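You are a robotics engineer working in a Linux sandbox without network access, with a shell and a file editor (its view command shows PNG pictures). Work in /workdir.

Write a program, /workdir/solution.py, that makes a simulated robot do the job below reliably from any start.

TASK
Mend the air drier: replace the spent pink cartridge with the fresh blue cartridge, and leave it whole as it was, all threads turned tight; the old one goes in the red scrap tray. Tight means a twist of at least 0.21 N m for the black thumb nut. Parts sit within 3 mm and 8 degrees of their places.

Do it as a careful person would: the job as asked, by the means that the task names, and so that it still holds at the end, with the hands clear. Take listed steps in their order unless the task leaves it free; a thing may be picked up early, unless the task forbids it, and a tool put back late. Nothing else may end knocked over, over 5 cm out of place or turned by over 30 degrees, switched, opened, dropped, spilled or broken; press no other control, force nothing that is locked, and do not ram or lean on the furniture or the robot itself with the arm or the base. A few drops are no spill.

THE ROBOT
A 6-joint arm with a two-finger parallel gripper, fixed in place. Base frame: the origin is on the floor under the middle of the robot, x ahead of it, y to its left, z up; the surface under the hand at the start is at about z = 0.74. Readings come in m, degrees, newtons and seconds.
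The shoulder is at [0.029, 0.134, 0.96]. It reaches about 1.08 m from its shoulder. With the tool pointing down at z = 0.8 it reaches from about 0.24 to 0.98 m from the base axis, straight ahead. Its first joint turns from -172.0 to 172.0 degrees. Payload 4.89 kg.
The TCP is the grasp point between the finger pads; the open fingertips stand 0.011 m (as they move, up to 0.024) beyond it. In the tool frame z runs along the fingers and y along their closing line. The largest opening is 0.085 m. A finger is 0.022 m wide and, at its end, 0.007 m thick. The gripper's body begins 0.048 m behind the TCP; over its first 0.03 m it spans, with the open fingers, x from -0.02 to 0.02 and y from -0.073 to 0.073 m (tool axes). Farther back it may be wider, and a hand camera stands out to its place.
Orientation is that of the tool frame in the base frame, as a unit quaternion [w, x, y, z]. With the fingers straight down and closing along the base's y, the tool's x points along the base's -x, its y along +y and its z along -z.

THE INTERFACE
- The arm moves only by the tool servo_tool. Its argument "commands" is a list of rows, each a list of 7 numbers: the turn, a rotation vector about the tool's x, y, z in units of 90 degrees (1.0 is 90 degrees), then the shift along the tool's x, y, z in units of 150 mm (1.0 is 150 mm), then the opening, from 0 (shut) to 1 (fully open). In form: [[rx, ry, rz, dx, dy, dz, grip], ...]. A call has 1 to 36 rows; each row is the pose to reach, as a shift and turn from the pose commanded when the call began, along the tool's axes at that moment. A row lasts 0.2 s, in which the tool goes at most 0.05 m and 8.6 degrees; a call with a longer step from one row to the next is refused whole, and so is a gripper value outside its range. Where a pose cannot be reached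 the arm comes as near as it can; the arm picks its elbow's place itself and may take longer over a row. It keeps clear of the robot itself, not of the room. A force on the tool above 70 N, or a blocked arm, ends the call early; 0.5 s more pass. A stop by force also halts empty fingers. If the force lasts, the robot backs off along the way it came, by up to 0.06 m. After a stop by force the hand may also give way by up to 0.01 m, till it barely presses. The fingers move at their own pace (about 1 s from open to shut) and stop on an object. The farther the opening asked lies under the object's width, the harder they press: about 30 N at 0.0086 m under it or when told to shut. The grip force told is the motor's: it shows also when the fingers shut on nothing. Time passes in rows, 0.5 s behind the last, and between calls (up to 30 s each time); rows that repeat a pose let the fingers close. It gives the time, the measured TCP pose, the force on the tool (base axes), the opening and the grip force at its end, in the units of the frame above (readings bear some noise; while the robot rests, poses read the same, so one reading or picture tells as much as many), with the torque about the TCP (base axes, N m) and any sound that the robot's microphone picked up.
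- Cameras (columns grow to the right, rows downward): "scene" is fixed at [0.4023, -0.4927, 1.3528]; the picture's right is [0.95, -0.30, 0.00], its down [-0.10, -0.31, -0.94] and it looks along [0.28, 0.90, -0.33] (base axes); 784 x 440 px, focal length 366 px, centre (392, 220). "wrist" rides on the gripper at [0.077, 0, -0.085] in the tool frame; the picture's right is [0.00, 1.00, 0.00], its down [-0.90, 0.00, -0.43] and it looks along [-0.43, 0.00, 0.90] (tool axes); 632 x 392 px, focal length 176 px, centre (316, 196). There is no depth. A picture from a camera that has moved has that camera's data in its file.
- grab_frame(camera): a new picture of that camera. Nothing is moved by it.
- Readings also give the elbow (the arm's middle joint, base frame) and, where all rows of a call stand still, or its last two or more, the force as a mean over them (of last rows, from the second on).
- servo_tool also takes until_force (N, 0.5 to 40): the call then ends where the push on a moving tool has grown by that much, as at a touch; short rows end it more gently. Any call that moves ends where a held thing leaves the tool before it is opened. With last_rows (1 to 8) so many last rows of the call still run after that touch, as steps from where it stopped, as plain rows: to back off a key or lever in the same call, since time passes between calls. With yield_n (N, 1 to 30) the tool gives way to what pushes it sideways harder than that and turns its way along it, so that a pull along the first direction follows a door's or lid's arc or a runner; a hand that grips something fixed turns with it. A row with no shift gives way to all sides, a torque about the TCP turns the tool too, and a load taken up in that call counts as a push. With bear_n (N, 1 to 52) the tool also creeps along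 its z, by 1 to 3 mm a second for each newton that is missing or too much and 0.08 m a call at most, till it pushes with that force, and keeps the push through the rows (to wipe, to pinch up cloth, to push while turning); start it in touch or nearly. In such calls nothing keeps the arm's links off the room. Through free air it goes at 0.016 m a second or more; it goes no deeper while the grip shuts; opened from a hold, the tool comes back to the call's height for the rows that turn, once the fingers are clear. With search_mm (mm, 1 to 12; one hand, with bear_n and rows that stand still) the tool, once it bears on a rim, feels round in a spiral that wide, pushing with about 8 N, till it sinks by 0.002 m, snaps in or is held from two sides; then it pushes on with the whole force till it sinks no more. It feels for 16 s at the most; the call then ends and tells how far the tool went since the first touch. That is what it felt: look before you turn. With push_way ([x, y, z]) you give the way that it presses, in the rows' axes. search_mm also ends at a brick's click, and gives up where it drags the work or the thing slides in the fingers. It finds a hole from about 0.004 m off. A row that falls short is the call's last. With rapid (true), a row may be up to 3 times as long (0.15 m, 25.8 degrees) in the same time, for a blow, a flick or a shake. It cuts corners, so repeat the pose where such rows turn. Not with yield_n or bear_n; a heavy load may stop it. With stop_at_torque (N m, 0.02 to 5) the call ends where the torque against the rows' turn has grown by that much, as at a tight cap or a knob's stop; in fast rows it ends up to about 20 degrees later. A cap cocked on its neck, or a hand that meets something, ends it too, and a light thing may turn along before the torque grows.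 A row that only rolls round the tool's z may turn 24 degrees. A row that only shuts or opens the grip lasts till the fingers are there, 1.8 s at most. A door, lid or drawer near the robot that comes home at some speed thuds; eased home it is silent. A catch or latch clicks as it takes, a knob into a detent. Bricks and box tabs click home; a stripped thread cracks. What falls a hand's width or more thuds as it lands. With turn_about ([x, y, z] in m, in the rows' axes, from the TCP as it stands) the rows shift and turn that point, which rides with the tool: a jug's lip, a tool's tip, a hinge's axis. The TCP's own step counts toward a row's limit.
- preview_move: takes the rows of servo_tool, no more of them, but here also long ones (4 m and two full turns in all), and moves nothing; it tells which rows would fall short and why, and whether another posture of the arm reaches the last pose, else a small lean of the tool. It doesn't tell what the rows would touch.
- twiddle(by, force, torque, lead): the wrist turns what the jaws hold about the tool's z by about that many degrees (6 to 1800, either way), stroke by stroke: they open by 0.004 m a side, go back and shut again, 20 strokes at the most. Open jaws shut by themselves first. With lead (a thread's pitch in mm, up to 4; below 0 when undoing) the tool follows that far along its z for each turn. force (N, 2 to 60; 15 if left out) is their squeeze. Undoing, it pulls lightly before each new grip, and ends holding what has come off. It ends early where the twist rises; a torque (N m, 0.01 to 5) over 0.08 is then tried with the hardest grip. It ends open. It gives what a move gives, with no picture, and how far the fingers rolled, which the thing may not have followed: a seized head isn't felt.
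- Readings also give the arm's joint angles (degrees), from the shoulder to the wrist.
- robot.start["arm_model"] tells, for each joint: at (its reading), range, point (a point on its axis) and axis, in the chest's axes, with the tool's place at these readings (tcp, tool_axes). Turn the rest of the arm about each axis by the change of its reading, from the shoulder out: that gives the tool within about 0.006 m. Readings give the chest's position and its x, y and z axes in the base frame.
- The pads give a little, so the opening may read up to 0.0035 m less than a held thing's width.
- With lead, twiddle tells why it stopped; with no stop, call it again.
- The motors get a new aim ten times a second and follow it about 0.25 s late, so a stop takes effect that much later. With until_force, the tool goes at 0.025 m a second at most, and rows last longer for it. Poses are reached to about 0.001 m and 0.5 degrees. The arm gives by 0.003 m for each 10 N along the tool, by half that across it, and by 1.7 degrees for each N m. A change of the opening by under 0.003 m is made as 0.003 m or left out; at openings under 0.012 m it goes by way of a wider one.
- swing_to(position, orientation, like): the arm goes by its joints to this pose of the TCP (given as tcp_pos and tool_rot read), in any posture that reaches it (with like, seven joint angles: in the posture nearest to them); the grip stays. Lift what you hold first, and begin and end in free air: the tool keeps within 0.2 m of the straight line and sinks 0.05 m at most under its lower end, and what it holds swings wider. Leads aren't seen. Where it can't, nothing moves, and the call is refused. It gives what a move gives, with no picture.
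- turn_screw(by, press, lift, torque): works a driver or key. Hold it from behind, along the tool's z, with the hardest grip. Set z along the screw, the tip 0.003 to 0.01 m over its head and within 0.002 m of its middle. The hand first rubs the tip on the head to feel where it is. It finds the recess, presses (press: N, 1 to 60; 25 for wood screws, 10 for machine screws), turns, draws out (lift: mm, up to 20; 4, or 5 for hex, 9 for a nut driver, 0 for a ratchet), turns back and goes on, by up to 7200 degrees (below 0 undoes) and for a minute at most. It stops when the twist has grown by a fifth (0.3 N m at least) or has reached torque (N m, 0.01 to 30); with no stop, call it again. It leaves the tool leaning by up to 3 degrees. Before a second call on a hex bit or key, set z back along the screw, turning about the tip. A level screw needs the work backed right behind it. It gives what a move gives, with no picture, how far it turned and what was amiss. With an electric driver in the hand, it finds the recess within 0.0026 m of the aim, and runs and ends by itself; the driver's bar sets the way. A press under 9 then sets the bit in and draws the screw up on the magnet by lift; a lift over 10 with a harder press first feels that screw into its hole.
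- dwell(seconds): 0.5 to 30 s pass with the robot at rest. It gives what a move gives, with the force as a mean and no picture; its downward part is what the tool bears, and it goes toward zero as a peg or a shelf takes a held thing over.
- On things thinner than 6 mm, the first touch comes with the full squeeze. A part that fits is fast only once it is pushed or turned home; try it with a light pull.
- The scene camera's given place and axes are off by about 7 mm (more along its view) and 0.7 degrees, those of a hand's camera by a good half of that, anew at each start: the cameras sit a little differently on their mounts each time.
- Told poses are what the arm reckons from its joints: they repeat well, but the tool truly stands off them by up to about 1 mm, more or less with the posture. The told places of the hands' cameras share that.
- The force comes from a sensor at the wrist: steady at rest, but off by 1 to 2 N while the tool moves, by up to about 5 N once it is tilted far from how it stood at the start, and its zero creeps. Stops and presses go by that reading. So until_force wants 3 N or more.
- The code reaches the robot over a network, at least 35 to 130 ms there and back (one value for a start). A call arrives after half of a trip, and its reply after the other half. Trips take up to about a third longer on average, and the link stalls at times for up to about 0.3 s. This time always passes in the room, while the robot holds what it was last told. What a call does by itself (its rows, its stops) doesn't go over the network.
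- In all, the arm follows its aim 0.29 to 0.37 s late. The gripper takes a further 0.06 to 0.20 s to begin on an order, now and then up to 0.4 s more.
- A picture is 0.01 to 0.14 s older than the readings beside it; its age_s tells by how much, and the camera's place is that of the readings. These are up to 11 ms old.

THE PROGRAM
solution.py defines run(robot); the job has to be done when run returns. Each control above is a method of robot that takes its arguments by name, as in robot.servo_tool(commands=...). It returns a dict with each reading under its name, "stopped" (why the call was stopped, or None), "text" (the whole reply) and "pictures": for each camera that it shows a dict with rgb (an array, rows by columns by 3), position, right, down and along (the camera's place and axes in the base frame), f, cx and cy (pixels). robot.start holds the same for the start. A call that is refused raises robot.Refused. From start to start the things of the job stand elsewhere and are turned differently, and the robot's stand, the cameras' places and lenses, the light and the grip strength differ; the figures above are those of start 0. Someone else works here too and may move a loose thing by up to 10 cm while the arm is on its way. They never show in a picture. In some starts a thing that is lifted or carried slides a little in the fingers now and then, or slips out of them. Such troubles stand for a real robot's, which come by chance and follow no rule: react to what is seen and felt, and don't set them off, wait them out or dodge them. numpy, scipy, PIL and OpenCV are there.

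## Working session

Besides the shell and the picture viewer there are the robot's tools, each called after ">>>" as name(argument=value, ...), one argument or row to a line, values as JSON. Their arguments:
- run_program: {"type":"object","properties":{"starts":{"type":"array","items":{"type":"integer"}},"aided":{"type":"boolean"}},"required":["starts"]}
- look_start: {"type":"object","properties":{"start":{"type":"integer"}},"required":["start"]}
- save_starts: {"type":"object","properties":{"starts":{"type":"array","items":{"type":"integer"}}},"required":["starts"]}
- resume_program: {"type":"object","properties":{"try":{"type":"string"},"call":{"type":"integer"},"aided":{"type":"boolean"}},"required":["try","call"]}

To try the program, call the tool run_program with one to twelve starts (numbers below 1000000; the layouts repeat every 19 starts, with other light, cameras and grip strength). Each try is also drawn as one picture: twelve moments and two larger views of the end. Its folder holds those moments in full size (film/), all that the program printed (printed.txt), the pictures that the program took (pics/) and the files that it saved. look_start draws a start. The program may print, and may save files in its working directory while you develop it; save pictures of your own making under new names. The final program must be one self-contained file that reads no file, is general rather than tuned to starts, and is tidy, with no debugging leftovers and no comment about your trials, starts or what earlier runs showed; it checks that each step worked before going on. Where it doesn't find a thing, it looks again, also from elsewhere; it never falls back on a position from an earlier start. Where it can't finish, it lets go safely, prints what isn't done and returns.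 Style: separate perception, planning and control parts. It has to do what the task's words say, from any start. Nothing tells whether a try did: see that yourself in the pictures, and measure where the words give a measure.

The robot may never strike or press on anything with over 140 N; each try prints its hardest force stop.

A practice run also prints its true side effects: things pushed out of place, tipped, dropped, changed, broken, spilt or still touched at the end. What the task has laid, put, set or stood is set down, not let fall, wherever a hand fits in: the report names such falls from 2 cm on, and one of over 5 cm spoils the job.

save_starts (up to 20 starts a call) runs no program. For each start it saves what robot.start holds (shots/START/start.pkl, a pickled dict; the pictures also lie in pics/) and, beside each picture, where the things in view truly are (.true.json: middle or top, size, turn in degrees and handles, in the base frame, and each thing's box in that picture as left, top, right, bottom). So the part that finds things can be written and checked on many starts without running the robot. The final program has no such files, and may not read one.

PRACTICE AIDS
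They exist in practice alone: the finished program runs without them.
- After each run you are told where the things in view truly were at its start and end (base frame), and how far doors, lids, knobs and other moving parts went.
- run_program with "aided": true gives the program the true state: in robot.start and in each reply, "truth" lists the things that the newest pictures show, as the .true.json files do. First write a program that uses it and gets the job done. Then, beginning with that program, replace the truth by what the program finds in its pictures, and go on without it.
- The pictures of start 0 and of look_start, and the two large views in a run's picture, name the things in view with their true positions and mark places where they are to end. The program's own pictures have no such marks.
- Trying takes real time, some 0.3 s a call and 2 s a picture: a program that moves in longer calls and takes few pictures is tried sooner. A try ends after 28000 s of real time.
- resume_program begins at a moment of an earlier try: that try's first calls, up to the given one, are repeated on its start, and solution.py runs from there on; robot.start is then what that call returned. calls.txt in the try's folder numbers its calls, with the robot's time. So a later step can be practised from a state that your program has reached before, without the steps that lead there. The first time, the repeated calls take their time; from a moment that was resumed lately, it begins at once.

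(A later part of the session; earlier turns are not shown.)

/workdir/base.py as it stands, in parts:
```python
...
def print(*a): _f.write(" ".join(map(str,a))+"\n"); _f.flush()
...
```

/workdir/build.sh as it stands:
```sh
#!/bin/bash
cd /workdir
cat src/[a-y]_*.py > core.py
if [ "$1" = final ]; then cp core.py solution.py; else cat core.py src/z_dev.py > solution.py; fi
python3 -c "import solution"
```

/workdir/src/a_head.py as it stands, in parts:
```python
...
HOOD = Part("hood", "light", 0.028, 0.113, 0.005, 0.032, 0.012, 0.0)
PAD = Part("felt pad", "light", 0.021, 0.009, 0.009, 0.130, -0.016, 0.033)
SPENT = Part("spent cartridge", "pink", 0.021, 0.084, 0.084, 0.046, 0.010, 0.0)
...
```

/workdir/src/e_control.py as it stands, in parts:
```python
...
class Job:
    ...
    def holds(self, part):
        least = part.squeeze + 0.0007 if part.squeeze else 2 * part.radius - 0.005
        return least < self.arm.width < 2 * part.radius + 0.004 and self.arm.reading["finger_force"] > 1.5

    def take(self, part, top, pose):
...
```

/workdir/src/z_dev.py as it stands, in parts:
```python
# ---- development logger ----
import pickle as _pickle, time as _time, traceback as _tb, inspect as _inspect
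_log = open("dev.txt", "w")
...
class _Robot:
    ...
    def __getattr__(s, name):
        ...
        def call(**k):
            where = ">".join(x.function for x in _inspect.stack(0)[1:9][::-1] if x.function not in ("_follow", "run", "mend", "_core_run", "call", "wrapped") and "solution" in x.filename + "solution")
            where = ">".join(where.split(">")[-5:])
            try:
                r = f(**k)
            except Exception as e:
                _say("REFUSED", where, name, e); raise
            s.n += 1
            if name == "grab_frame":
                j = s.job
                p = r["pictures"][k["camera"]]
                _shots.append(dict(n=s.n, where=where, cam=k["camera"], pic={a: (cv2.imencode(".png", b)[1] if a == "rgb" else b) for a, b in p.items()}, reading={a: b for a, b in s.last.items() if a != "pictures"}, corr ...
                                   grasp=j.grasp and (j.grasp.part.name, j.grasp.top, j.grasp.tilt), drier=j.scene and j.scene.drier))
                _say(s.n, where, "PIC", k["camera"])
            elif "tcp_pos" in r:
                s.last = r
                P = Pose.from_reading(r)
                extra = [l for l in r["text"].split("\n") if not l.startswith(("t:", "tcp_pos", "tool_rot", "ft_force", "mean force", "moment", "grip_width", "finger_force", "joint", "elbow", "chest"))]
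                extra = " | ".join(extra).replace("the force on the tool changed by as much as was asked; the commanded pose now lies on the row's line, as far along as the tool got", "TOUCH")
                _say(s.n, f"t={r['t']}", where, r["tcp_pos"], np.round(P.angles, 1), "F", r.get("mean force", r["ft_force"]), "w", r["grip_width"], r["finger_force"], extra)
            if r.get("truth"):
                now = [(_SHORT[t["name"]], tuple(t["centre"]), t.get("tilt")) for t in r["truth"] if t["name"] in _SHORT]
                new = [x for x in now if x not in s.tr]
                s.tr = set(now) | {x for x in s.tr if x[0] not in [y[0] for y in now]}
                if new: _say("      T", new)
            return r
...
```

```bash
cd /workdir && cut -c1-230 runs/010_start2/dev.txt
```

```text
0.8945 0.033 (0, 0) err [-0.1 -0. ] 0.8957 [0.09, 0.42, 0.91] 0.0348 5.7 [(-4.9, 0.0348, 4.3, False), (-0.9, 0.0348, 4.6, False)]
0.8945 0.033 (0.4, 0) err [0.4 0. ] 0.8947 [0.17, -0.92, 1.11] 0.0352 4.7 [(-1.6, 0.0352, 4.5, False), (-1.2, 0.0352, 5.4, False)]
0.8945 0.033 (-0.4, 0) err [-0.7  0.2] 0.8949 [-0.04, -0.23, 0.61] 0.0343 4.9 [(-10.1, 0.0341, 4.9, False), (-0.7, 0.0328, 0.0, True)]
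0.8945 0.033 (0, 0.5) err [0.3 0.2] 0.896 [0.3, -1.32, 1.54] 0.0343 4.8 [(-8.3, 0.0341, 4.0, False), (-0.8, 0.0328, 0.0, True)]
0.8945 0.033 (0.8, 0) err [ 1.2 -0. ] 0.8951 [0.41, -0.85, 0.42] 0.0343 5.0 [(-9.4, 0.0343, 4.3, False), (-0.9, 0.0328, 0.1, True)]
0.8945 0.033 (-0.8, 0) err [-0.8  0.2] 0.8952 [0.68, -0.98, 0.62] 0.0343 4.5 [(-9.7, 0.0341, 5.0, False), (-0.6, 0.0343, 4.7, False)]
0.8945 0.033 (0, -1.0) err [-0.3  0. ] 0.8952 [-0.96, 1.81, 0.69] 0.0343 4.4 [(-7.9, 0.0343, 3.7, False), (-1.0, 0.0332, 0.0, True)]
0.8945 0.033 (1.3, 0) err [0.9 0. ] 0.8956 [0.11, -0.08, 0.96] 0.0348 5.6 [(-5.6, 0.0348, 4.8, False), (-1.4, 0.0348, 5.2, False)]
0.8945 0.033 (-1.3, 0) err [-1.5  0.1] 0.8947 [-0.49, 0.15, 0.67] 0.0352 5.1 [(-1.5, 0.0352, 4.4, False), (-0.8, 0.0352, 4.2, False)]
0.8945 0.0365 (0, 0) err [0.1 0.2] 0.8948 [-0.04, -0.07, 0.37] 0.0376 1.8 [(-0.9, 0.0376, 2.6, False), (-1.2, 0.0376, 2.2, False)]
0.8945 0.0365 (0.4, 0) err [-0.1 -0.2] 0.8947 [-0.39, 0.38, 0.44] 0.0372 1.9 [(-1.3, 0.0376, 3.0, False), (-1.1, 0.0376, 2.7, False)]
0.8945 0.0365 (-0.4, 0) err [ 0.1 -0. ] 0.8951 [0.01, 0.36, 0.41] 0.0372 3.1 [(-0.8, 0.0372, 3.0, False), (-0.9, 0.0372, 3.1, False)]
0.8945 0.0365 (0, 0.5) err [-0.3  0. ] 0.894 [-0.32, 0.1, 0.16] 0.0372 2.5 [(-0.7, 0.0376, 2.4, False), (-0.9, 0.0376, 2.4, False)]
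0.8945 0.0365 (0.8, 0) err [0.7 0.1] 0.8949 [0.01, 0.18, 0.43] 0.0372 3.3 [(-0.6, 0.0372, 2.6, False), (-0.9, 0.0372, 2.5, False)]
0.8945 0.0365 (-0.8, 0) err [-0.7 -0.1] 0.8948 [-0.01, 0.38, 0.04] 0.0376 3.1 [(-1.1, 0.0376, 2.6, False), (-0.8, 0.0376, 2.2, False)]
0.8945 0.0365 (0, -1.0) err [ 0.1 -0.4] 0.8952 [-0.61, 0.99, 0.77] 0.0367 2.0 [(-0.6, 0.0372, 2.0, True), (-0.8, 0.0372, 2.5, False)]
0.8945 0.0365 (1.3, 0) err [ 1.2 -0. ] 0.8949 [-0.16, 0.28, 0.69] 0.0372 2.9 [(-0.7, 0.0367, 2.8, False), (-0.7, 0.0367, 2.8, False)]
0.8945 0.0365 (-1.3, 0) err [-1.4  0.5] 0.8953 [-0.05, -0.01, 0.55] 0.0376 2.4 [(-1.0, 0.0372, 2.5, False), (-0.7, 0.0372, 2.0, False)]
0.8935 0.038 (0, 0) err [-0.1 -0. ] 0.8936 [-0.41, 0.24, 0.2] 0.0385 1.5 [(-0.9, 0.0387, 2.0, False), (-0.9, 0.0385, 1.6, False)]
0.8935 0.038 (0.4, 0) err [ 0.4 -0.5] 0.8936 [-0.55, 0.24, 0.38] 0.0385 2.4 [(-0.8, 0.0385, 1.8, False), (-0.8, 0.0385, 2.0, False)]
0.8935 0.038 (-0.4, 0) err [-0.4  0.4] 0.8942 [-0.25, 0.06, 0.24] 0.0385 2.0 [(-0.8, 0.0385, 1.4, False), (-0.7, 0.0385, 2.0, False)]
0.8935 0.038 (0, 0.5) err [-0.5  0.5] 0.8937 [0.03, 0.01, 0.57] 0.0387 2.1 [(-1.4, 0.0387, 2.5, False), (-1.1, 0.0387, 2.4, False)]
0.8935 0.038 (0.8, 0) err [ 1.1 -0.4] 0.8941 [-0.65, 0.72, 0.51] 0.0381 1.0 [(-1.1, 0.0385, 1.7, False), (-1.0, 0.0385, 2.1, False)]
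0.8935 0.038 (-0.8, 0) err [-0.5  0.3] 0.894 [0.0, -0.07, 0.31] 0.0387 1.7 [(-1.2, 0.0387, 0.8, False), (-0.9, 0.0387, 1.8, False)]
0.8935 0.038 (0, -1.0) err [ 0.  -0.4] 0.894 [-0.52, 2.04, 0.44] 0.0367 1.8 [(-0.9, 0.0367, 2.9, False), (-1.1, 0.0372, 2.9, False)]
0.8935 0.038 (1.3, 0) err [ 1.6 -0.2] 0.8938 [0.07, 0.27, 0.37] 0.0385 1.1 [(-1.1, 0.0385, 1.4, False), (-1.6, 0.0385, 1.4, False)]
0.8935 0.038 (-1.3, 0) err [-1.4 -0.1] 0.8942 [0.06, 0.25, 0.47] 0.0387 1.9 [(-1.0, 0.0387, 1.6, False), (-1.2, 0.0387, 1.9, False)]
0.896 0.0365 (0, 0) err [ 0.1 -0.3] 0.8963 [-0.1, 0.16, 0.26] 0.0376 2.2 [(-0.9, 0.0376, 2.4, False), (-0.8, 0.0376, 2.3, False)]
0.896 0.0365 (0.4, 0) err [-0.2 -0.2] 0.8961 [-0.21, 0.26, 0.45] 0.0372 2.8 [(-0.7, 0.0372, 2.6, False), (-1.0, 0.0372, 2.4, False)]
0.896 0.0365 (-0.4, 0) err [0.3 0.2] 0.8961 [0.01, 0.07, 0.76] 0.0376 2.5 [(-1.0, 0.0372, 2.0, False), (-0.9, 0.0372, 2.4, False)]
0.896 0.0365 (0, 0.5) err [0.1 0.3] 0.897 [-0.25, -0.06, 0.91] 0.0372 2.3 [(-0.7, 0.0372, 2.5, False), (-1.2, 0.0372, 2.9, False)]
0.896 0.0365 (0.8, 0) err [1.  0.3] 0.8962 [-0.07, -0.16, 0.76] 0.0372 3.2 [(-1.3, 0.0372, 2.6, False), (-1.1, 0.0372, 2.3, False)]
0.896 0.0365 (-0.8, 0) err [-0.3  0.3] 0.8967 [0.13, -0.35, 0.55] 0.0367 2.7 [(-0.9, 0.0367, 2.8, False), (-1.2, 0.0367, 2.8, False)]
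0.896 0.0365 (0, -1.0) err [ 0.3 -0.5] 0.8968 [-0.78, 1.62, 1.06] 0.0372 1.6 [(-1.0, 0.0352, 5.8, True), (-0.9, 0.0363, 0.0, False)]
0.896 0.0365 (1.3, 0) err [1.2 0.1] 0.8966 [0.03, -0.04, 0.55] 0.0372 2.3 [(-1.0, 0.0372, 2.9, False), (-0.9, 0.0372, 2.4, False)]
0.896 0.0365 (-1.3, 0) err [-0.1 -0. ] 0.8964 [-0.1, -0.15, 0.51] 0.0367 2.2 [(-0.7, 0.0367, 2.5, False), (-1.3, 0.0367, 2.4, False)]
```

```bash
cd /workdir && sed -i 's/0.130, -0.016, 0.033)/0.130, -0.0155, 0.0365)/' src/a_head.py && python3 - <<'EOF'
import re
p='src/e_control.py'
s=open(p).read()
s=s.replace('''        least = part.squeeze + 0.0007 if part.squeeze else 2 * part.radius - 0.005
        return least < self.arm.width < 2 * part.radius + 0.004 and self.arm.reading["finger_force"] > 1.5
''','''        return -0.008 < self.arm.width - 2 * part.radius < 0.004 and self.arm.reading["finger_force"] > 0.7
''')
open(p,'w').write(s)
p='src/z_dev.py'
s=open(p).read()
s=s.replace('''"_core_run", "call", "wrapped")''','''"_core_run", "call", "wrapped", "<module>", "_run_code", "_run_module_as_main")''')
s=s.replace('import pickle as','np.set_printoptions(suppress=True)\nimport pickle as')
open(p,'w').write(s)
EOF
./build.sh
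```

```text
(no output)
```

>>> run_program(
  starts=[1,2,3,4,5,6,7,8,9,10,11,12],
  aided=true,
)

```text
start 1: the program ran to its end; ended at 283 s after 45 calls; force stops 0; side effects: none; picture: runs/011_start1/film.png
truly, at the start (base frame, m): red bowl seal middle [0.798, -0.218, 0.77], turned -135.0 degrees; felt pad middle [0.798, -0.218, 0.781], turned -135.0 degrees; fresh blue cartridge middle [0.698, -0.264, 0.782], turned -25.0 degrees; felt pad middle [0.798, -0.218, 0.874], turned -135.0 degrees; clear drier hood middle [0.798, -0.218, 0.828], turned -135.0 degrees; black thumb nut middle [0.798, -0.218, 0.895], turned -135.0 degrees; spent pink cartridge middle [0.798, -0.218, 0.828], turned -135.0 degrees; drier scrap top [0.607, -0.437, 0.744], turned -132.0 degrees; red scrap tray middle [0.607, -0.437, 0.755], turned -132.0 degrees
truly, at the end (base frame, m): red bowl seal middle [0.798, -0.218, 0.77], turned -135.0 degrees; felt pad middle [0.798, -0.218, 0.781], turned -135.0 degrees; fresh blue cartridge middle [0.698, -0.264, 0.782], turned -25.0 degrees; felt pad middle [0.798, -0.218, 0.874], turned -134.0 degrees; clear drier hood middle [0.858, -0.052, 0.797], turned -122.0 degrees; black thumb nut middle [0.702, -0.103, 0.75], turned -122.0 degrees; spent pink cartridge middle [0.798, -0.218, 0.828], turned -135.0 degrees; drier scrap top [0.607, -0.437, 0.744], turned -132.0 degrees; leaflet middle [1.013, -0.332, 0.873], turned -149.0 degrees; red scrap tray middle [0.607, -0.437, 0.755], turned -132.0 degrees
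Not finished: the felt pad has left the fingers.

start 2: the program ran to its end; ended at 594 s after 125 calls; force stops 0; side effects: none; picture: runs/011_start2/film.png
truly, at the start (base frame, m): red bowl seal middle [0.618, 0.41, 0.77], turned -90.0 degrees; fresh blue cartridge middle [0.582, 0.551, 0.782], turned 160.0 degrees; clear drier hood middle [0.618, 0.41, 0.828], turned -90.0 degrees; black thumb nut middle [0.618, 0.41, 0.895], turned -90.0 degrees; spent pink cartridge middle [0.618, 0.41, 0.828], turned -90.0 degrees; drier scrap top [0.638, 0.12, 0.744], turned -87.0 degrees
truly, at the end (base frame, m): red bowl seal middle [0.618, 0.41, 0.77], turned -90.0 degrees; fresh blue cartridge middle [0.618, 0.41, 0.828], turned 148.0 degrees; clear drier hood middle [0.618, 0.41, 0.828], turned -90.0 degrees; black thumb nut middle [0.618, 0.41, 0.895], turned -150.0 degrees; spent pink cartridge middle [0.638, 0.122, 0.786], turned -116.0 degrees; drier scrap top [0.638, 0.12, 0.744], turned -87.0 degrees; red scrap tray middle [0.638, 0.12, 0.755], turned -87.0 degrees
The drier is mended.

start 3: the program ran to its end; ended at 320 s after 71 calls; force stops 0; side effects: none; picture: runs/011_start3/film.png
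truly, at the start (base frame, m): red bowl seal middle [0.868, -0.288, 0.77], turned -135.0 degrees; fresh blue cartridge middle [0.794, -0.395, 0.782], turned -114.0 degrees; clear drier hood middle [0.868, -0.288, 0.828], turned -135.0 degrees; black thumb nut middle [0.868, -0.288, 0.895], turned -135.0 degrees; spent pink cartridge middle [0.868, -0.288, 0.828], turned -135.0 degrees; drier scrap top [0.677, -0.508, 0.744], turned -132.0 degrees
truly, at the end (base frame, m): red bowl seal middle [0.868, -0.288, 0.77], turned -135.0 degrees; felt pad middle [0.868, -0.288, 0.781], turned -135.0 degrees; fresh blue cartridge middle [0.79, -0.346, 0.775], turned 151.0 degrees; felt pad middle [0.893, -0.084, 0.744], turned -120.0 degrees; clear drier hood middle [0.684, -0.295, 0.797], turned -138.0 degrees; black thumb nut middle [0.773, -0.173, 0.75], turned -126.0 degrees; spent pink cartridge middle [0.68, -0.508, 0.786], turned -155.0 degrees; drier scrap top [0.677, -0.508, 0.744], turned -132.0 degrees; red scrap tray middle [0.677, -0.508, 0.755], turned -132.0 degrees; leaflet middle [1.057, -0.47, 0.873], turned -147.0 degrees
Not finished: the fresh cartridge has left the fingers.

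start 4: the program ran to its end; ended at 303 s after 56 calls; force stops 0; side effects: none; picture: runs/011_start4/film.png
truly, at the start (base frame, m): red bowl seal middle [0.833, -0.253, 0.77], turned -135.0 degrees; fresh blue cartridge middle [0.671, -0.314, 0.782], turned -104.0 degrees; clear drier hood middle [0.833, -0.253, 0.828], turned -135.0 degrees; black thumb nut middle [0.833, -0.253, 0.895], turned -135.0 degrees; spent pink cartridge middle [0.833, -0.253, 0.828], turned -135.0 degrees; drier scrap top [0.642, -0.472, 0.744], turned -132.0 degrees
truly, at the end (base frame, m): red bowl seal middle [0.833, -0.253, 0.77], turned -135.0 degrees; fresh blue cartridge middle [0.671, -0.314, 0.782], turned -104.0 degrees; felt pad middle [0.803, -0.389, 0.744], turned -158.0 degrees; clear drier hood middle [0.848, -0.083, 0.797], turned -123.0 degrees; black thumb nut middle [0.718, -0.158, 0.75], turned -129.0 degrees; spent pink cartridge middle [0.833, -0.254, 0.828], turned -133.0 degrees; drier scrap top [0.642, -0.472, 0.744], turned -132.0 degrees; leaflet middle [1.062, -0.42, 0.873], turned -141.0 degrees; red scrap tray middle [0.642, -0.472, 0.755], turned -132.0 degrees
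Not finished: the spent cartridge has left the fingers.

start 5: the program ran to its end; ended at 316 s after 64 calls; force stops 0; side effects: none; picture: runs/011_start5/film.png
truly, at the start (base frame, m): red bowl seal middle [0.324, 0.762, 0.77], turned -45.0 degrees; fresh blue cartridge middle [0.109, 0.945, 0.782], turned 123.0 degrees; clear drier hood middle [0.324, 0.762, 0.828], turned -45.0 degrees; black thumb nut middle [0.324, 0.762, 0.895], turned -45.0 degrees; spent pink cartridge middle [0.324, 0.762, 0.828], turned -45.0 degrees; drier scrap top [0.543, 0.571, 0.744], turned -42.0 degrees
truly, at the end (base frame, m): red bowl seal middle [0.324, 0.762, 0.77], turned -45.0 degrees; felt pad middle [0.324, 0.762, 0.781], turned -45.0 degrees; fresh blue cartridge middle [0.109, 0.945, 0.782], turned 123.0 degrees; felt pad middle [0.149, 0.808, 0.744], turned -31.0 degrees; clear drier hood middle [0.333, 0.597, 0.797], turned -53.0 degrees; black thumb nut middle [0.204, 0.672, 0.75], turned -37.0 degrees; spent pink cartridge middle [0.543, 0.57, 0.786], turned -63.0 degrees; drier scrap top [0.543, 0.571, 0.744], turned -42.0 degrees; red scrap tray middle [0.543, 0.571, 0.755], turned -42.0 degrees; leaflet middle [0.436, 0.931, 0.873], turned -57.0 degrees
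Not finished: there is no clear way for the hand.

start 6: the program ran to its end; ended at 592 s after 121 calls; force stops 0; side effects: none; picture: runs/011_start6/film.png
truly, at the start (base frame, m): red bowl seal middle [0.727, -0.218, 0.77], turned -135.0 degrees; fresh blue cartridge middle [0.726, -0.096, 0.782], turned 125.0 degrees; clear drier hood middle [0.727, -0.218, 0.828], turned -135.0 degrees; black thumb nut middle [0.727, -0.218, 0.895], turned -135.0 degrees; spent pink cartridge middle [0.727, -0.218, 0.828], turned -135.0 degrees; drier scrap top [0.536, -0.437, 0.744], turned -132.0 degrees; red scrap tray middle [0.536, -0.437, 0.755], turned -132.0 degrees
truly, at the end (base frame, m): red bowl seal middle [0.727, -0.218, 0.77], turned -135.0 degrees; fresh blue cartridge middle [0.727, -0.218, 0.828], turned 116.0 degrees; clear drier hood middle [0.727, -0.218, 0.828], turned -134.0 degrees; black thumb nut middle [0.727, -0.218, 0.895], turned 172.0 degrees; spent pink cartridge middle [0.54, -0.438, 0.786], turned -160.0 degrees; drier scrap top [0.536, -0.437, 0.744], turned -132.0 degrees
The drier is mended.

start 7: the program ran to its end; ended at 313 s after 64 calls; force stops 0; side effects: none; picture: runs/011_start7/film.png
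truly, at the start (base frame, m): red bowl seal middle [0.833, -0.324, 0.77], turned -135.0 degrees; fresh blue cartridge middle [0.942, -0.204, 0.782], turned -76.0 degrees; clear drier hood middle [0.833, -0.324, 0.828], turned -135.0 degrees; black thumb nut middle [0.833, -0.324, 0.895], turned -135.0 degrees; spent pink cartridge middle [0.833, -0.324, 0.828], turned -135.0 degrees; drier scrap top [0.642, -0.543, 0.744], turned -132.0 degrees
truly, at the end (base frame, m): red bowl seal middle [0.833, -0.324, 0.77], turned -135.0 degrees; felt pad middle [0.833, -0.324, 0.781], turned -135.0 degrees; fresh blue cartridge middle [0.942, -0.204, 0.782], turned -76.0 degrees; felt pad middle [0.858, -0.079, 0.744], turned -118.0 degrees; clear drier hood middle [0.673, -0.324, 0.797], turned -142.0 degrees; black thumb nut middle [0.758, -0.194, 0.75], turned -130.0 degrees; spent pink cartridge middle [0.641, -0.544, 0.786], turned -156.0 degrees; drier scrap top [0.642, -0.543, 0.744], turned -132.0 degrees; red scrap tray middle [0.642, -0.543, 0.755], turned -132.0 degrees
Not finished: there is no clear way for the hand.

start 8: the program ran to its end; ended at 344 s after 85 calls; force stops 0; side effects: none; picture: runs/011_start8/film.png
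truly, at the start (base frame, m): red bowl seal middle [0.727, -0.288, 0.77], turned -135.0 degrees; fresh blue cartridge middle [0.735, -0.094, 0.782], turned 174.0 degrees; clear drier hood middle [0.727, -0.288, 0.828], turned -135.0 degrees; black thumb nut middle [0.727, -0.288, 0.895], turned -135.0 degrees; spent pink cartridge middle [0.727, -0.288, 0.828], turned -135.0 degrees; drier scrap top [0.536, -0.508, 0.744], turned -132.0 degrees
truly, at the end (base frame, m): red bowl seal middle [0.727, -0.288, 0.77], turned -135.0 degrees; felt pad middle [0.727, -0.289, 0.781], turned -135.0 degrees; fresh blue cartridge middle [0.727, -0.289, 0.828], turned 159.0 degrees; felt pad middle [0.914, -0.207, 0.744], turned -127.0 degrees; black thumb nut middle [0.606, -0.204, 0.75], turned -135.0 degrees; leaflet middle [0.867, -0.479, 0.873], turned -145.0 degrees; red scrap tray middle [0.536, -0.508, 0.755], turned -132.0 degrees
Not finished: the felt pad was not found.

start 9: the program ran to its end; ended at 341 s after 70 calls; force stops 0; side effects: drier fresh is still touched; picture: runs/011_start9/film.png
truly, at the start (base frame, m): red bowl seal middle [0.762, -0.253, 0.77], turned -135.0 degrees; fresh blue cartridge middle [0.932, -0.158, 0.782], turned 161.0 degrees; clear drier hood middle [0.762, -0.253, 0.828], turned -135.0 degrees; black thumb nut middle [0.762, -0.253, 0.895], turned -135.0 degrees; spent pink cartridge middle [0.762, -0.253, 0.828], turned -135.0 degrees; drier scrap top [0.571, -0.472, 0.744], turned -132.0 degrees
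truly, at the end (base frame, m): red bowl seal middle [0.762, -0.253, 0.77], turned -135.0 degrees; felt pad middle [0.762, -0.253, 0.781], turned -135.0 degrees; fresh blue cartridge middle [0.932, -0.159, 0.807], turned 160.0 degrees; felt pad middle [0.587, -0.274, 0.744], turned -144.0 degrees; clear drier hood middle [0.802, -0.083, 0.797], turned -121.0 degrees; black thumb nut middle [0.662, -0.143, 0.75], turned -128.0 degrees; leaflet middle [0.928, -0.476, 0.873], turned -126.0 degrees
Not finished: there is no clear way for the hand.

start 10: the program ran to its end; ended at 611 s after 121 calls; force stops 0; side effects: none; picture: runs/011_start10/film.png
truly, at the start (base frame, m): red bowl seal middle [0.762, -0.395, 0.77], turned -135.0 degrees; fresh blue cartridge middle [0.912, -0.206, 0.782], turned 22.0 degrees; clear drier hood middle [0.762, -0.395, 0.828], turned -135.0 degrees; black thumb nut middle [0.762, -0.395, 0.895], turned -135.0 degrees; spent pink cartridge middle [0.762, -0.395, 0.828], turned -135.0 degrees; drier scrap top [0.571, -0.614, 0.744], turned -132.0 degrees
truly, at the end (base frame, m): red bowl seal middle [0.762, -0.395, 0.77], turned -135.0 degrees; fresh blue cartridge middle [0.762, -0.394, 0.828], turned 5.0 degrees; clear drier hood middle [0.762, -0.395, 0.828], turned -135.0 degrees; black thumb nut middle [0.762, -0.395, 0.895], turned 160.0 degrees; spent pink cartridge middle [0.57, -0.615, 0.786], turned -156.0 degrees; drier scrap top [0.571, -0.614, 0.744], turned -132.0 degrees
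The drier is mended.

start 11: the program ran to its end; ended at 600 s after 125 calls; force stops 0; side effects: none; picture: runs/011_start11/film.png
truly, at the start (base frame, m): red bowl seal middle [0.833, -0.253, 0.77], turned -135.0 degrees; fresh blue cartridge middle [0.809, -0.067, 0.782], turned 40.0 degrees; clear drier hood middle [0.833, -0.253, 0.828], turned -135.0 degrees; black thumb nut middle [0.833, -0.253, 0.895], turned -135.0 degrees; spent pink cartridge middle [0.833, -0.253, 0.828], turned -135.0 degrees; drier scrap top [0.642, -0.472, 0.744], turned -132.0 degrees
truly, at the end (base frame, m): red bowl seal middle [0.833, -0.253, 0.77], turned -135.0 degrees; fresh blue cartridge middle [0.832, -0.253, 0.828], turned 15.0 degrees; clear drier hood middle [0.833, -0.252, 0.828], turned -130.0 degrees; black thumb nut middle [0.833, -0.253, 0.895], turned 168.0 degrees; spent pink cartridge middle [0.641, -0.474, 0.786], turned -152.0 degrees; drier scrap top [0.642, -0.472, 0.744], turned -132.0 degrees
The drier is mended.

start 12: the program ran to its end; ended at 334 s after 70 calls; force stops 0; side effects: drier fresh is still touched; picture: runs/011_start12/film.png
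truly, at the start (base frame, m): red bowl seal middle [0.833, -0.253, 0.77], turned -135.0 degrees; fresh blue cartridge middle [0.967, -0.246, 0.782], turned 142.0 degrees; clear drier hood middle [0.833, -0.253, 0.828], turned -135.0 degrees; black thumb nut middle [0.833, -0.253, 0.895], turned -135.0 degrees; spent pink cartridge middle [0.833, -0.253, 0.828], turned -135.0 degrees; drier scrap top [0.642, -0.472, 0.744], turned -132.0 degrees
truly, at the end (base frame, m): red bowl seal middle [0.833, -0.253, 0.77], turned -135.0 degrees; felt pad middle [0.833, -0.253, 0.781], turned -135.0 degrees; fresh blue cartridge middle [0.967, -0.246, 0.807], turned 142.0 degrees; felt pad middle [0.608, -0.278, 0.744], turned -146.0 degrees; clear drier hood middle [0.838, -0.083, 0.797], turned -123.0 degrees; black thumb nut middle [0.712, -0.168, 0.75], turned -128.0 degrees; spent pink cartridge middle [0.646, -0.473, 0.786], turned -156.0 degrees; drier scrap top [0.642, -0.472, 0.744], turned -132.0 degrees; leaflet middle [1.022, -0.447, 0.873], turned -146.0 degrees; red scrap tray middle [0.642, -0.472, 0.755], turned -132.0 degrees
Not finished: there is no clear way for the hand.
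```

```bash
cd /workdir; for s in 1 3 4 ; do echo == $s; tail -n 12 runs/011_start$s/dev.txt | cut -c1-230; done; echo == 8; tail -n 24 runs/011_start8/dev.txt | cut -c1-200; grep -c search runs/011*/dev.txt
```

```text
== 1
38 t=271.1 park>set_down>release>grip [0.8573, -0.0519, 0.8408] [-13.4  -0.1  -0. ] F [-0.46, 0.19, 0.73] w 0.076 0.0 
39 t=272.8 park>set_down>release>move [0.8576, -0.0519, 0.9076] [-13.4  -0.1  -0. ] F [-0.6, -0.1, 0.4] w 0.076 0.0 
40 t=274.9 take_off>travel>move [0.7973, -0.2169, 0.9432] [-26.3   0.1  -0.1] F [-0.1, 0.2, 0.4] w 0.076 0.0 
41 t=276.2 take_off>grip [0.7973, -0.2168, 0.9432] [-26.3   0.1  -0.1] F [-0.15, 0.28, 0.4] w 0.062 0.1 
42 t=277.5 take_off>take>move [0.7974, -0.2167, 0.9087] [-26.3   0.1  -0.1] F [0.0, 0.1, 0.9] w 0.062 0.0 
43 t=279.0 take_off>take>feel [0.7972, -0.2171, 0.894] [-26.3   0.1  -0.1] F [-0.3, 0.1, 0.8] w 0.062 0.0 
44 t=281.2 take_off>take>grip [0.7972, -0.217, 0.8943] [-26.3   0.1  -0.1] F [-0.05, 0.1, 0.88] w 0.038 2.6 stopped in row 2: the held thing left the tool; the commanded pose is now the measured one
      T [('pad', (0.798, -0.218, 0.875), 0)]
45 t=283.3 take_off>move [0.7971, -0.2169, 0.9342] [-26.3   0.1  -0.1] F [-0.4, 0.5, -0.1] w 0.0364 0.0 
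      T [('pad', (0.798, -0.218, 0.874), 0)]
SETBACK the felt pad has left the fingers
drier [ 0.79714989 -0.21703974  0.7399    ] corr [-2.1965955   2.15165829  6.34617788  0.13858386  0.31410242 -0.23465111] cpu 3.383992784
== 3
65 t=310.9 put_on>fetch>travel>move [0.7971, -0.394, 0.8779] [-37.3  -0.2  -0.2] F [0.4, 0.0, 0.2] w 0.0699 0.1 
66 put_on>fetch>refresh>look PIC wrist
      T [('pad', (0.893, -0.084, 0.744), 0)]
67 t=312.4 put_on>fetch>take>move [0.7958, -0.3939, 0.8537] [-37.3  -0.2  -0.2] F [0.3, -0.2, 0.1] w 0.0699 0.1 
68 t=315.1 put_on>fetch>take>feel [0.796, -0.3947, 0.8135] [-37.3  -0.2  -0.2] F [0.3, 0.7, 0.2] w 0.0699 0.0 
69 t=316.7 put_on>fetch>take>grip [0.7961, -0.3947, 0.8137] [-37.3  -0.2  -0.2] F [0.18, 0.68, 0.35] w 0.0412 29.7 
70 t=318.1 put_on>fetch>move [0.7959, -0.3945, 0.8389] [-37.3  -0.2  -0.2] F [0.8, 0.9, -0.9] w 0.0412 29.8 
      T [('blue', (0.794, -0.395, 0.807), 0)]
71 t=319.6 put_on>slide_on>travel>move [0.7952, -0.394, 0.9629] [-37.3  -0.1  -0.1] F [0.5, 0.0, 0.2] w 0.0 17.1 stopped in row 4: the held thing left the tool; the commanded pose is now the measured one
      T [('blue', (0.792, -0.347, 0.775), 70)]
SETBACK the fresh cartridge has left the fingers
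drier [ 0.86903214 -0.28706298  0.7398    ] corr [0.84996636 1.56792509 7.39793927 0.01573615 0.03035659 0.36937319] cpu 4.854682392
== 4
      T [('pad', (0.803, -0.389, 0.744), 0)]
50 t=290.0 park>set_down>release>move [0.8033, -0.3891, 0.804] [-51.8   0.1  -0.1] F [-0.6, 0.3, -0.4] w 0.0624 0.1 
51 t=292.8 take_off>travel>move [0.8324, -0.253, 0.9433] [-27.7   0.1   0.1] F [-1.0, 0.0, -0.3] w 0.0624 0.1 
52 t=294.0 take_off>grip [0.8324, -0.2532, 0.9433] [-27.7   0.1   0.1] F [-0.98, -0.07, -0.25] w 0.0624 0.1 
53 t=295.5 take_off>take>move [0.8325, -0.2533, 0.8996] [-27.7   0.1   0.1] F [-0.3, -0.1, 0.3] w 0.0624 0.1 
54 t=298.2 take_off>take>feel [0.8326, -0.2541, 0.8595] [-27.7   0.1   0.1] F [-0.9, 0.4, 0.1] w 0.0624 0.0 
55 t=300.0 take_off>take>grip [0.8326, -0.254, 0.8597] [-27.7   0.1   0.1] F [-0.88, 0.3, 0.41] w 0.0416 30.6 
      T [('pad', (0.832, -0.254, 0.782), 0), ('pink', (0.833, -0.254, 0.828), 0)]
56 t=302.5 take_off>move [0.8328, -0.2532, 0.9833] [-27.8  -0.1  -0. ] F [-0.6, 0.8, -0.4] w 0.0252 1.2 stopped in row 10: the held thing left the tool; the commanded pose is now the measured one
      T [('pad', (0.832, -0.254, 0.781), 0)]
SETBACK the spent cartridge has left the fingers
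drier [ 0.83286521 -0.25364352  0.7397    ] corr [-1.39637054  5.42938616 -1.21821445  0.21724891  0.00189866 -0.30356295] cpu 3.910184889
== 8
70 t=320.1 put_on>fetch>move [0.7346, -0.0935, 0.8388] [-19.2  -0.    0.2] F [0.2, -0.3, -1.3] w 0.0412 33.7 
      T [('blue', (0.735, -0.093, 0.807), 0)]
71 t=323.9 put_on>slide_on>travel>move [0.7266, -0.2885, 0.984] [-33.9   0.2   0.1] F [0.1, -0.4, -0.5] w 0.0412 33.6 
      T [('blue', (0.727, -0.288, 0.952), 0)]
72 put_on>slide_on>look PIC wrist
73 t=331.4 put_on>slide_on>feel [0.7266, -0.2887, 0.8598] [-33.9   0.    0.3] F [-0.8, -0.1, 1.2] w 0.0412 34.2 stopped in row 33: TOUCH
      T [('pad', (0.727, -0.289, 0.782), 0), ('blue', (0.727, -0.288, 0.828), 0)]
74 t=333.0 put_on>grip [0.7266, -0.2887, 0.8598] [-33.9   0.    0.3] F [-0.35, 0.29, 1.02] w 0.0628 0.1 
      T [('pad', (0.727, -0.289, 0.781), 0), ('blue', (0.727, -0.289, 0.828), 0)]
75 t=334.9 put_on>move [0.7264, -0.2882, 0.9429] [-33.9   0.    0.3] F [-0.7, 0.1, 0.2] w 0.0628 0.0 
76 put_on>fetch>refresh>look PIC wrist
77 t=336.5 put_on>fetch>grip [0.7264, -0.2882, 0.9428] [-33.9   0.    0.3] F [-0.37, 0.05, 0.17] w 0.0708 0.0 
78 t=339.4 put_on>fetch>travel>move [0.8686, -0.2333, 0.8036] [-25.3   0.2  -0.2] F [0.2, 0.3, 0.5] w 0.0708 0.1 
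      T [('pad', (0.914, -0.207, 0.744), 0)]
79 put_on>fetch>refresh>look PIC wrist
      T [('pad', (0.727, -0.289, 0.781), 0)]
80 t=340.7 put_on>fetch>travel>move [0.8693, -0.2326, 0.8035] [-25.3   0.2  -0.2] F [-0.4, -0.4, 0.4] w 0.0708 0.1 
81 put_on>fetch>refresh>look PIC wrist
82 t=342.1 put_on>fetch>travel>move [0.8692, -0.2327, 0.8034] [-25.3   0.2  -0.2] F [-0.4, -0.2, 0.4] w 0.0708 0.1 
83 put_on>fetch>refresh>look PIC wrist
84 t=343.5 put_on>fetch>travel>move [0.8692, -0.2327, 0.8034] [-25.3   0.2  -0.2] F [-0.6, -0.2, 0.5] w 0.0708 0.1 
85 put_on>fetch>refresh>look PIC wrist
SETBACK the felt pad was not found
drier [ 0.72642466 -0.28857047  0.7397    ] corr [-1.17716427  0.83512172 -1.94889598  0.14265433 -0.11774382 -0.40336112] cpu 6.187054667
runs/011_start1/dev.txt:0
runs/011_start10/dev.txt:0
runs/011_start11/dev.txt:2
runs/011_start12/dev.txt:0
runs/011_start2/dev.txt:0
runs/011_start3/dev.txt:0
runs/011_start4/dev.txt:0
runs/011_start5/dev.txt:0
runs/011_start6/dev.txt:0
runs/011_start7/dev.txt:0
runs/011_start8/dev.txt:0
runs/011_start9/dev.txt:0
```

View /workdir/runs/011_start3/film.png

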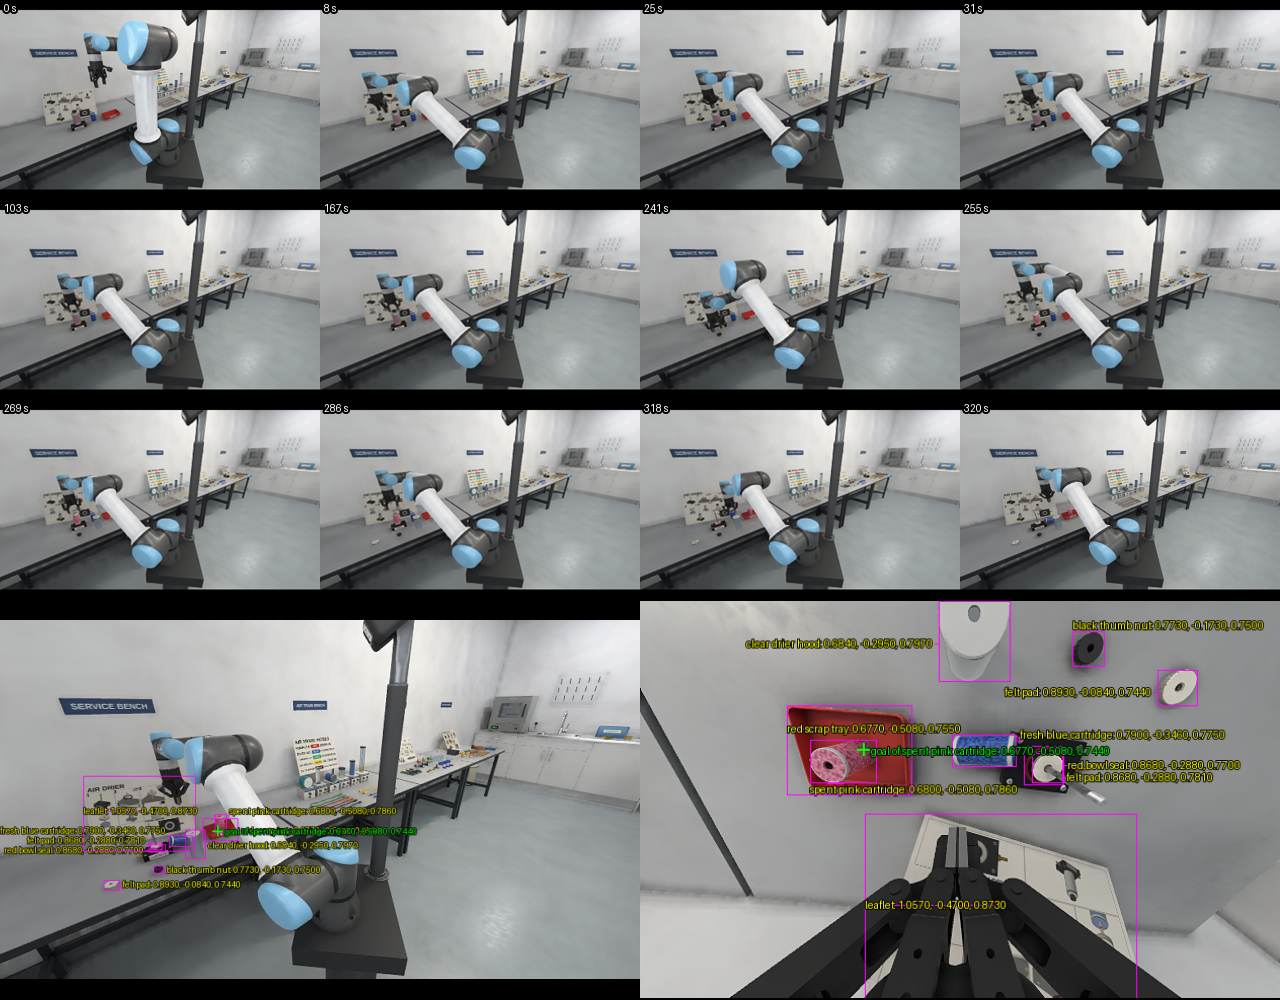

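```bash
cd /workdir && cat > held.py <<'EOF'
import sys,re,ast,numpy as np
# offset of held part to TCP along each carry
for f in sys.argv[1:]:
    L=open(f).read().split("\n"); tr={}; out=[]; cur=None
    i=0
    while i<len(L):
        l=L[i]; i+=1
        m=re.match(r"(\d+) t=(\S+) (\S*) (\[.*?\]) (\[.*?\]) F (\[.*?\]) w (\S+) (\S+) ?(.*)",l)
        new=[]
        while i<len(L) and L[i].startswith("      T"):
            new+=ast.literal_eval(L[i][8:]); i+=1
        if not m: continue
        tcp=np.array(ast.literal_eval(m[4])); w=float(m[7]); ff=float(m[8])
        if ff>0.8 and w>0.02:
            want={"nut"} if w<0.034 else {"pad"} if w<0.04 else {"pink","blue"} if w<0.05 else {"hood"}
            for n,c,t in new:
                if n in want and np.hypot(*(np.array(c)-tcp)[:2])<0.05:
                    d=(np.array(c)-tcp)*1000
                    if cur!=n: out.append("\n  "+n+":"); cur=n
                    out.append(f"#{m[1]}({d[0]:.0f},{d[1]:.0f},{d[2]:.0f};{t})")
        else: cur=None
    print(f," ".join(out))
EOF
python3 held.py runs/011_start*/dev.txt; python3 - <<'EOF'
import pickle
S=pickle.load(open('/workdir/runs/011_start3/shots.pkl','rb'))
for t in S[-1]['truth']: print(t)
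EOF
```

```text
runs/011_start1/dev.txt 
  nut: #22(-1,-1,-17;1) #23(1,-1,-17;1) #25(0,-1,-9;1) #26(0,-1,-9;0) 
  hood: #33(0,-1,-44;0) #34(-0,-1,-44;0) #36(0,-0,-45;0) #37(1,-0,-44;0) 
  pad: #44(1,-1,-19;0)
runs/011_start10/dev.txt 
  nut: #22(-0,-0,-19;1) #23(1,-1,-19;1) #25(-1,0,-19;1) #26(-1,1,-19;0) 
  hood: #33(-0,1,-45;0) #34(1,0,-45;0) #36(-0,0,-45;0) #37(-0,-0,-45;0) 
  pad: #45(-0,1,-22;0) #47(-0,1,-22;0) #48(-1,0,-21;0) 
  pink: #56(-0,1,-34;0) #57(0,-0,-33;0) #59(0,0,-33;0) #60(0,0,-33;0) 
  blue: #69(-2,1,-31;0) #70(-2,1,-32;0) #71(-2,2,-31;0) #73(-2,2,-32;0) 
  pad: #82(-1,0,-20;0) #83(-1,-0,-21;0) #84(-1,1,-22;0) #86(-1,1,-19;0) 
  hood: #96(1,0,-45;0) #97(0,-0,-45;0) #99(-0,0,-45;0) 
  nut: #109(-1,1,-17;0) #110(0,-0,-16;0) #112(-0,-0,-17;0)
runs/011_start11/dev.txt 
  nut: #22(0,-0,-17;1) #23(0,-0,-17;1) #25(-1,-0,-15;0) #26(0,-0,-15;0) 
  hood: #33(0,1,-44;0) #34(-0,1,-44;0) #36(-0,0,-45;0) #37(-0,0,-44;0) 
  pad: #45(-1,1,-21;0) #47(-0,-0,-21;0) #48(-0,1,-20;0) 
  pink: #56(0,0,-33;0) #57(-1,1,-32;0) #59(-0,1,-33;0) #60(-0,0,-32;0) 
  blue: #69(-1,0,-31;0) #70(-2,1,-31;0) #71(-1,1,-31;0) #73(-1,1,-31;0) 
  pad: #83(-1,2,-20;0) #84(-2,1,-20;0) #86(-1,0,-18;30) #87(-1,1,-16;25) #88(0,1,-16;13) #89(0,-0,-15;2) 
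  hood: #100(-0,0,-44;0) #101(0,0,-44;1) #103(-0,0,-44;0) 
  nut: #112(-1,-0,-16;1) #113(-1,-0,-16;1) #114(1,0,-16;1) #116(0,1,-16;0)
runs/011_start12/dev.txt 
  nut: #22(0,0,-18;2) #23(0,0,-17;2) #25(0,-0,-18;1) #26(0,-0,-18;1) 
  hood: #33(-0,-0,-44;0) #34(-0,0,-45;0) #36(-1,-0,-44;0) #37(0,0,-44;0) 
  pad: #45(-0,0,-20;0) #47(0,-0,-20;0) #48(0,-0,-19;0) 
  pink: #56(0,-0,-33;0) #57(-0,-0,-32;0) #59(0,0,-33;0) #60(0,-1,-32;0) 
  blue: #70(-0,0,-31;0)
runs/011_start2/dev.txt 
  nut: #22(-1,-1,-19;1) #23(-0,-1,-19;1) #25(-0,-1,-19;1) #26(-0,-1,-19;1) 
  hood: #33(0,0,-45;0) #34(0,0,-45;0) #36(1,0,-46;0) #37(-0,-0,-45;0) 
  pad: #44(0,-0,-20;0) #45(0,-0,-22;1) #47(1,-0,-21;1) #48(-0,-0,-19;0) 
  pink: #56(-0,-0,-33;1) #57(0,-1,-32;1) #59(-1,-0,-33;1) #60(-1,-0,-33;1) 
  blue: #69(-1,-0,-34;0) #70(-0,0,-34;0) #71(-0,-1,-34;0) #73(-0,-1,-34;0) 
  pad: #87(-1,-2,-21;0) #88(-2,-1,-21;0) #90(-2,-1,-20;0) 
  hood: #99(-0,0,-45;0) #100(-0,0,-46;0) #101(0,-1,-45;0) #103(0,-1,-45;0) 
  nut: #112(-0,-1,-17;0) #113(-0,-1,-16;0) #114(0,0,-16;0) #116(-0,-0,-17;0)
runs/011_start3/dev.txt 
  nut: #22(-1,-1,-19;0) #23(-0,-1,-19;0) #25(-1,-1,-17;1) #26(-1,-1,-17;1) 
  hood: #33(-1,-1,-44;0) #34(-1,-1,-44;0) #36(-0,-1,-45;0) #37(-0,-2,-44;0) 
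  pad: #45(-1,-2,-21;1) #47(-0,-2,-20;1) #48(-0,-2,-18;0) 
  pink: #55(-1,-1,-32;0) #56(-1,-1,-31;0) #57(-1,-0,-32;0) #59(-1,-1,-32;0) #60(-1,-1,-32;0) 
  blue: #70(-2,-1,-32;0)
runs/011_start4/dev.txt 
  nut: #22(0,1,-19;1) #23(0,1,-18;1) #25(0,-0,-19;1) #26(0,-1,-19;1) 
  hood: #33(0,1,-44;0) #34(0,0,-44;0) #36(0,1,-44;0) #37(-0,1,-44;0) 
  pad: #45(0,0,-19;0) #47(-0,0,-19;0) #48(-0,0,-19;0) 
  pink: #55(0,0,-32;0)
runs/011_start5/dev.txt 
  nut: #22(1,-0,-18;2) #23(1,-1,-18;2) #25(0,-0,-18;2) #26(0,-0,-18;2) 
  hood: #33(1,-0,-43;0) #34(0,-0,-44;0) #36(0,-0,-44;0) #37(1,-0,-44;0) 
  pad: #45(0,-1,-19;0) #47(1,-1,-19;0) #48(1,-0,-18;0) 
  pink: #56(1,-0,-31;0) #57(-0,-1,-32;1) #59(0,-1,-32;1) #60(0,-1,-32;0)
runs/011_start6/dev.txt 
  nut: #22(-0,-1,-19;0) #23(0,-1,-19;0) #25(-0,-1,-19;0) #26(0,-1,-19;0) 
  hood: #33(0,-1,-44;0) #34(0,-0,-45;0) #36(1,-1,-45;0) #37(0,-1,-44;0) 
  pad: #44(-0,-1,-19;0) #45(0,-1,-20;0) #47(0,-1,-19;0) #48(0,-1,-18;0) 
  pink: #56(-0,-1,-32;0) #57(0,-1,-31;0) #59(0,-0,-32;0) #60(0,-0,-32;0) 
  blue: #70(0,-1,-32;0) #71(1,-1,-32;0) #73(0,-1,-31;0) 
  pad: #82(-1,0,-21;0) #83(-1,0,-20;0) #84(-2,0,-20;0) #86(-0,-1,-18;0) 
  hood: #95(-0,-0,-44;0) #96(-1,0,-45;0) #97(0,-0,-45;0) #99(0,-0,-45;0) 
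  nut: #109(0,-1,-16;0) #110(0,-1,-16;0) #112(0,-1,-16;0)
runs/011_start7/dev.txt 
  nut: #22(-1,-1,-19;1) #23(-1,-1,-19;1) #25(0,-0,-19;1) #26(0,-0,-19;1) 
  hood: #34(1,-1,-45;0) #36(0,-1,-44;0) #37(0,-1,-44;0) 
  pad: #45(-0,-0,-20;0) #47(0,-0,-19;0) #48(0,-0,-19;0) 
  pink: #56(-0,-0,-33;0) #57(0,-0,-33;0) #59(0,-1,-33;0) #60(0,-1,-32;0)
runs/011_start8/dev.txt 
  nut: #22(-0,0,-18;0) #23(-0,-0,-17;0) #25(0,-0,-18;1) #26(-0,-0,-18;1) 
  hood: #33(1,0,-44;0) #34(-0,-0,-45;0) #36(1,-0,-45;0) #37(-0,-0,-44;0) 
  pad: #45(1,-1,-21;1) #47(1,0,-21;1) #48(1,0,-19;0) 
  pink: #55(1,-0,-32;0) #56(1,-0,-32;0) #57(-0,-0,-32;0) #59(-0,-1,-32;0) #60(0,-1,-32;0) 
  blue: #69(0,1,-32;0) #70(0,1,-32;0) #71(0,1,-32;0) #73(0,1,-32;0)
runs/011_start9/dev.txt 
  nut: #22(1,-1,-18;1) #23(-0,-1,-18;1) #25(0,-1,-17;0) #26(0,-1,-18;0) 
  hood: #33(-0,-2,-44;0) #34(0,-1,-44;0) #36(0,-1,-44;0) #37(-0,-1,-44;0) 
  pad: #44(-0,-1,-19;0) #45(-0,-1,-19;0) #47(0,-1,-19;0) #48(0,-1,-19;0) 
  pink: #56(-0,-1,-31;0) #57(-1,-0,-32;1) #59(-1,-1,-32;0) #60(-1,-1,-32;0) 
  blue: #69(1,-2,-31;0) #70(0,-2,-31;0)
{'name': 'red bowl seal', 'centre': [0.868, -0.288, 0.77], 'size': [0.058, 0.058, 0.004], 'yaw': -135.0, 'tilt': 0, 'foot_top_z': [0.768, 0.772]}
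{'name': 'felt pad', 'centre': [0.868, -0.288, 0.781], 'size': [0.042, 0.042, 0.009], 'yaw': -135.0, 'tilt': 0, 'foot_top_z': [0.777, 0.786]}
{'name': 'fresh blue cartridge', 'centre': [0.794, -0.395, 0.782], 'size': [0.042, 0.042, 0.084], 'yaw': -114.0, 'tilt': 0, 'foot_top_z': [0.74, 0.824]}
{'name': 'felt pad', 'centre': [0.893, -0.084, 0.744], 'size': [0.042, 0.042, 0.009], 'yaw': -120.0, 'tilt': 0, 'foot_top_z': [0.74, 0.749]}
{'name': 'clear drier hood', 'centre': [0.684, -0.295, 0.797], 'size': [0.056, 0.056, 0.113], 'yaw': -138.0, 'tilt': 0, 'foot_top_z': [0.74, 0.853]}
{'name': 'black thumb nut', 'centre': [0.773, -0.173, 0.75], 'size': [0.032, 0.032, 0.02], 'yaw': -126.0, 'tilt': 0, 'foot_top_z': [0.74, 0.76]}
{'name': 'spent pink cartridge', 'centre': [0.68, -0.508, 0.786], 'size': [0.042, 0.042, 0.084], 'yaw': -155.0, 'tilt': 0, 'foot_top_z': [0.744, 0.828]}
{'name': 'drier scrap', 'top': [0.677, -0.508, 0.744], 'size': [0.154, 0.114], 'yaw': -132.0}
{'name': 'red scrap tray', 'centre': [0.677, -0.508, 0.755], 'size': [0.16, 0.12, 0.03], 'yaw': -132.0, 'tilt': 0, 'foot_top_z': [0.74, 0.77]}
{'name': 'leaflet', 'centre': [1.057, -0.47, 0.873], 'size': [0.42, 0.193, 0.265], 'yaw': -147.0, 'tilt': 0, 'foot_top_z': [0.74, 1.005]}
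```

```bash
cd /workdir && cat > sh.py <<'EOF'
import pickle, cv2, numpy as np, sys
def load(run):
    S=pickle.load(open(f'/workdir/runs/{run}/shots.pkl','rb'))
    for s in S:
        s['pic']=dict(s['pic']); s['pic']['rgb']=cv2.imdecode(s['pic']['rgb'],1)
    return S
def sheet(ims, cols, out, scale=1):
    ims=[cv2.resize(i,None,fx=scale,fy=scale,interpolation=cv2.INTER_CUBIC if scale>1 else cv2.INTER_AREA) for i in ims]
    h,w=ims[0].shape[:2]
    while len(ims)%cols: ims.append(np.zeros_like(ims[0]))
    M=np.vstack([np.hstack(ims[i:i+cols]) for i in range(0,len(ims),cols)])
    cv2.imwrite(out,M[...,::-1])
EOF
python3 - <<'EOF'
from sh import *
ims=[]
for r in ['011_start2','011_start6','011_start11']:
    for s in load(r):
        if 'slide_on' in s['where']: ims.append(s['pic']['rgb'][110:300,236:396])
sheet(ims,4,'pics/a.png',2.2)
EOF
```

```text
(no output)
```

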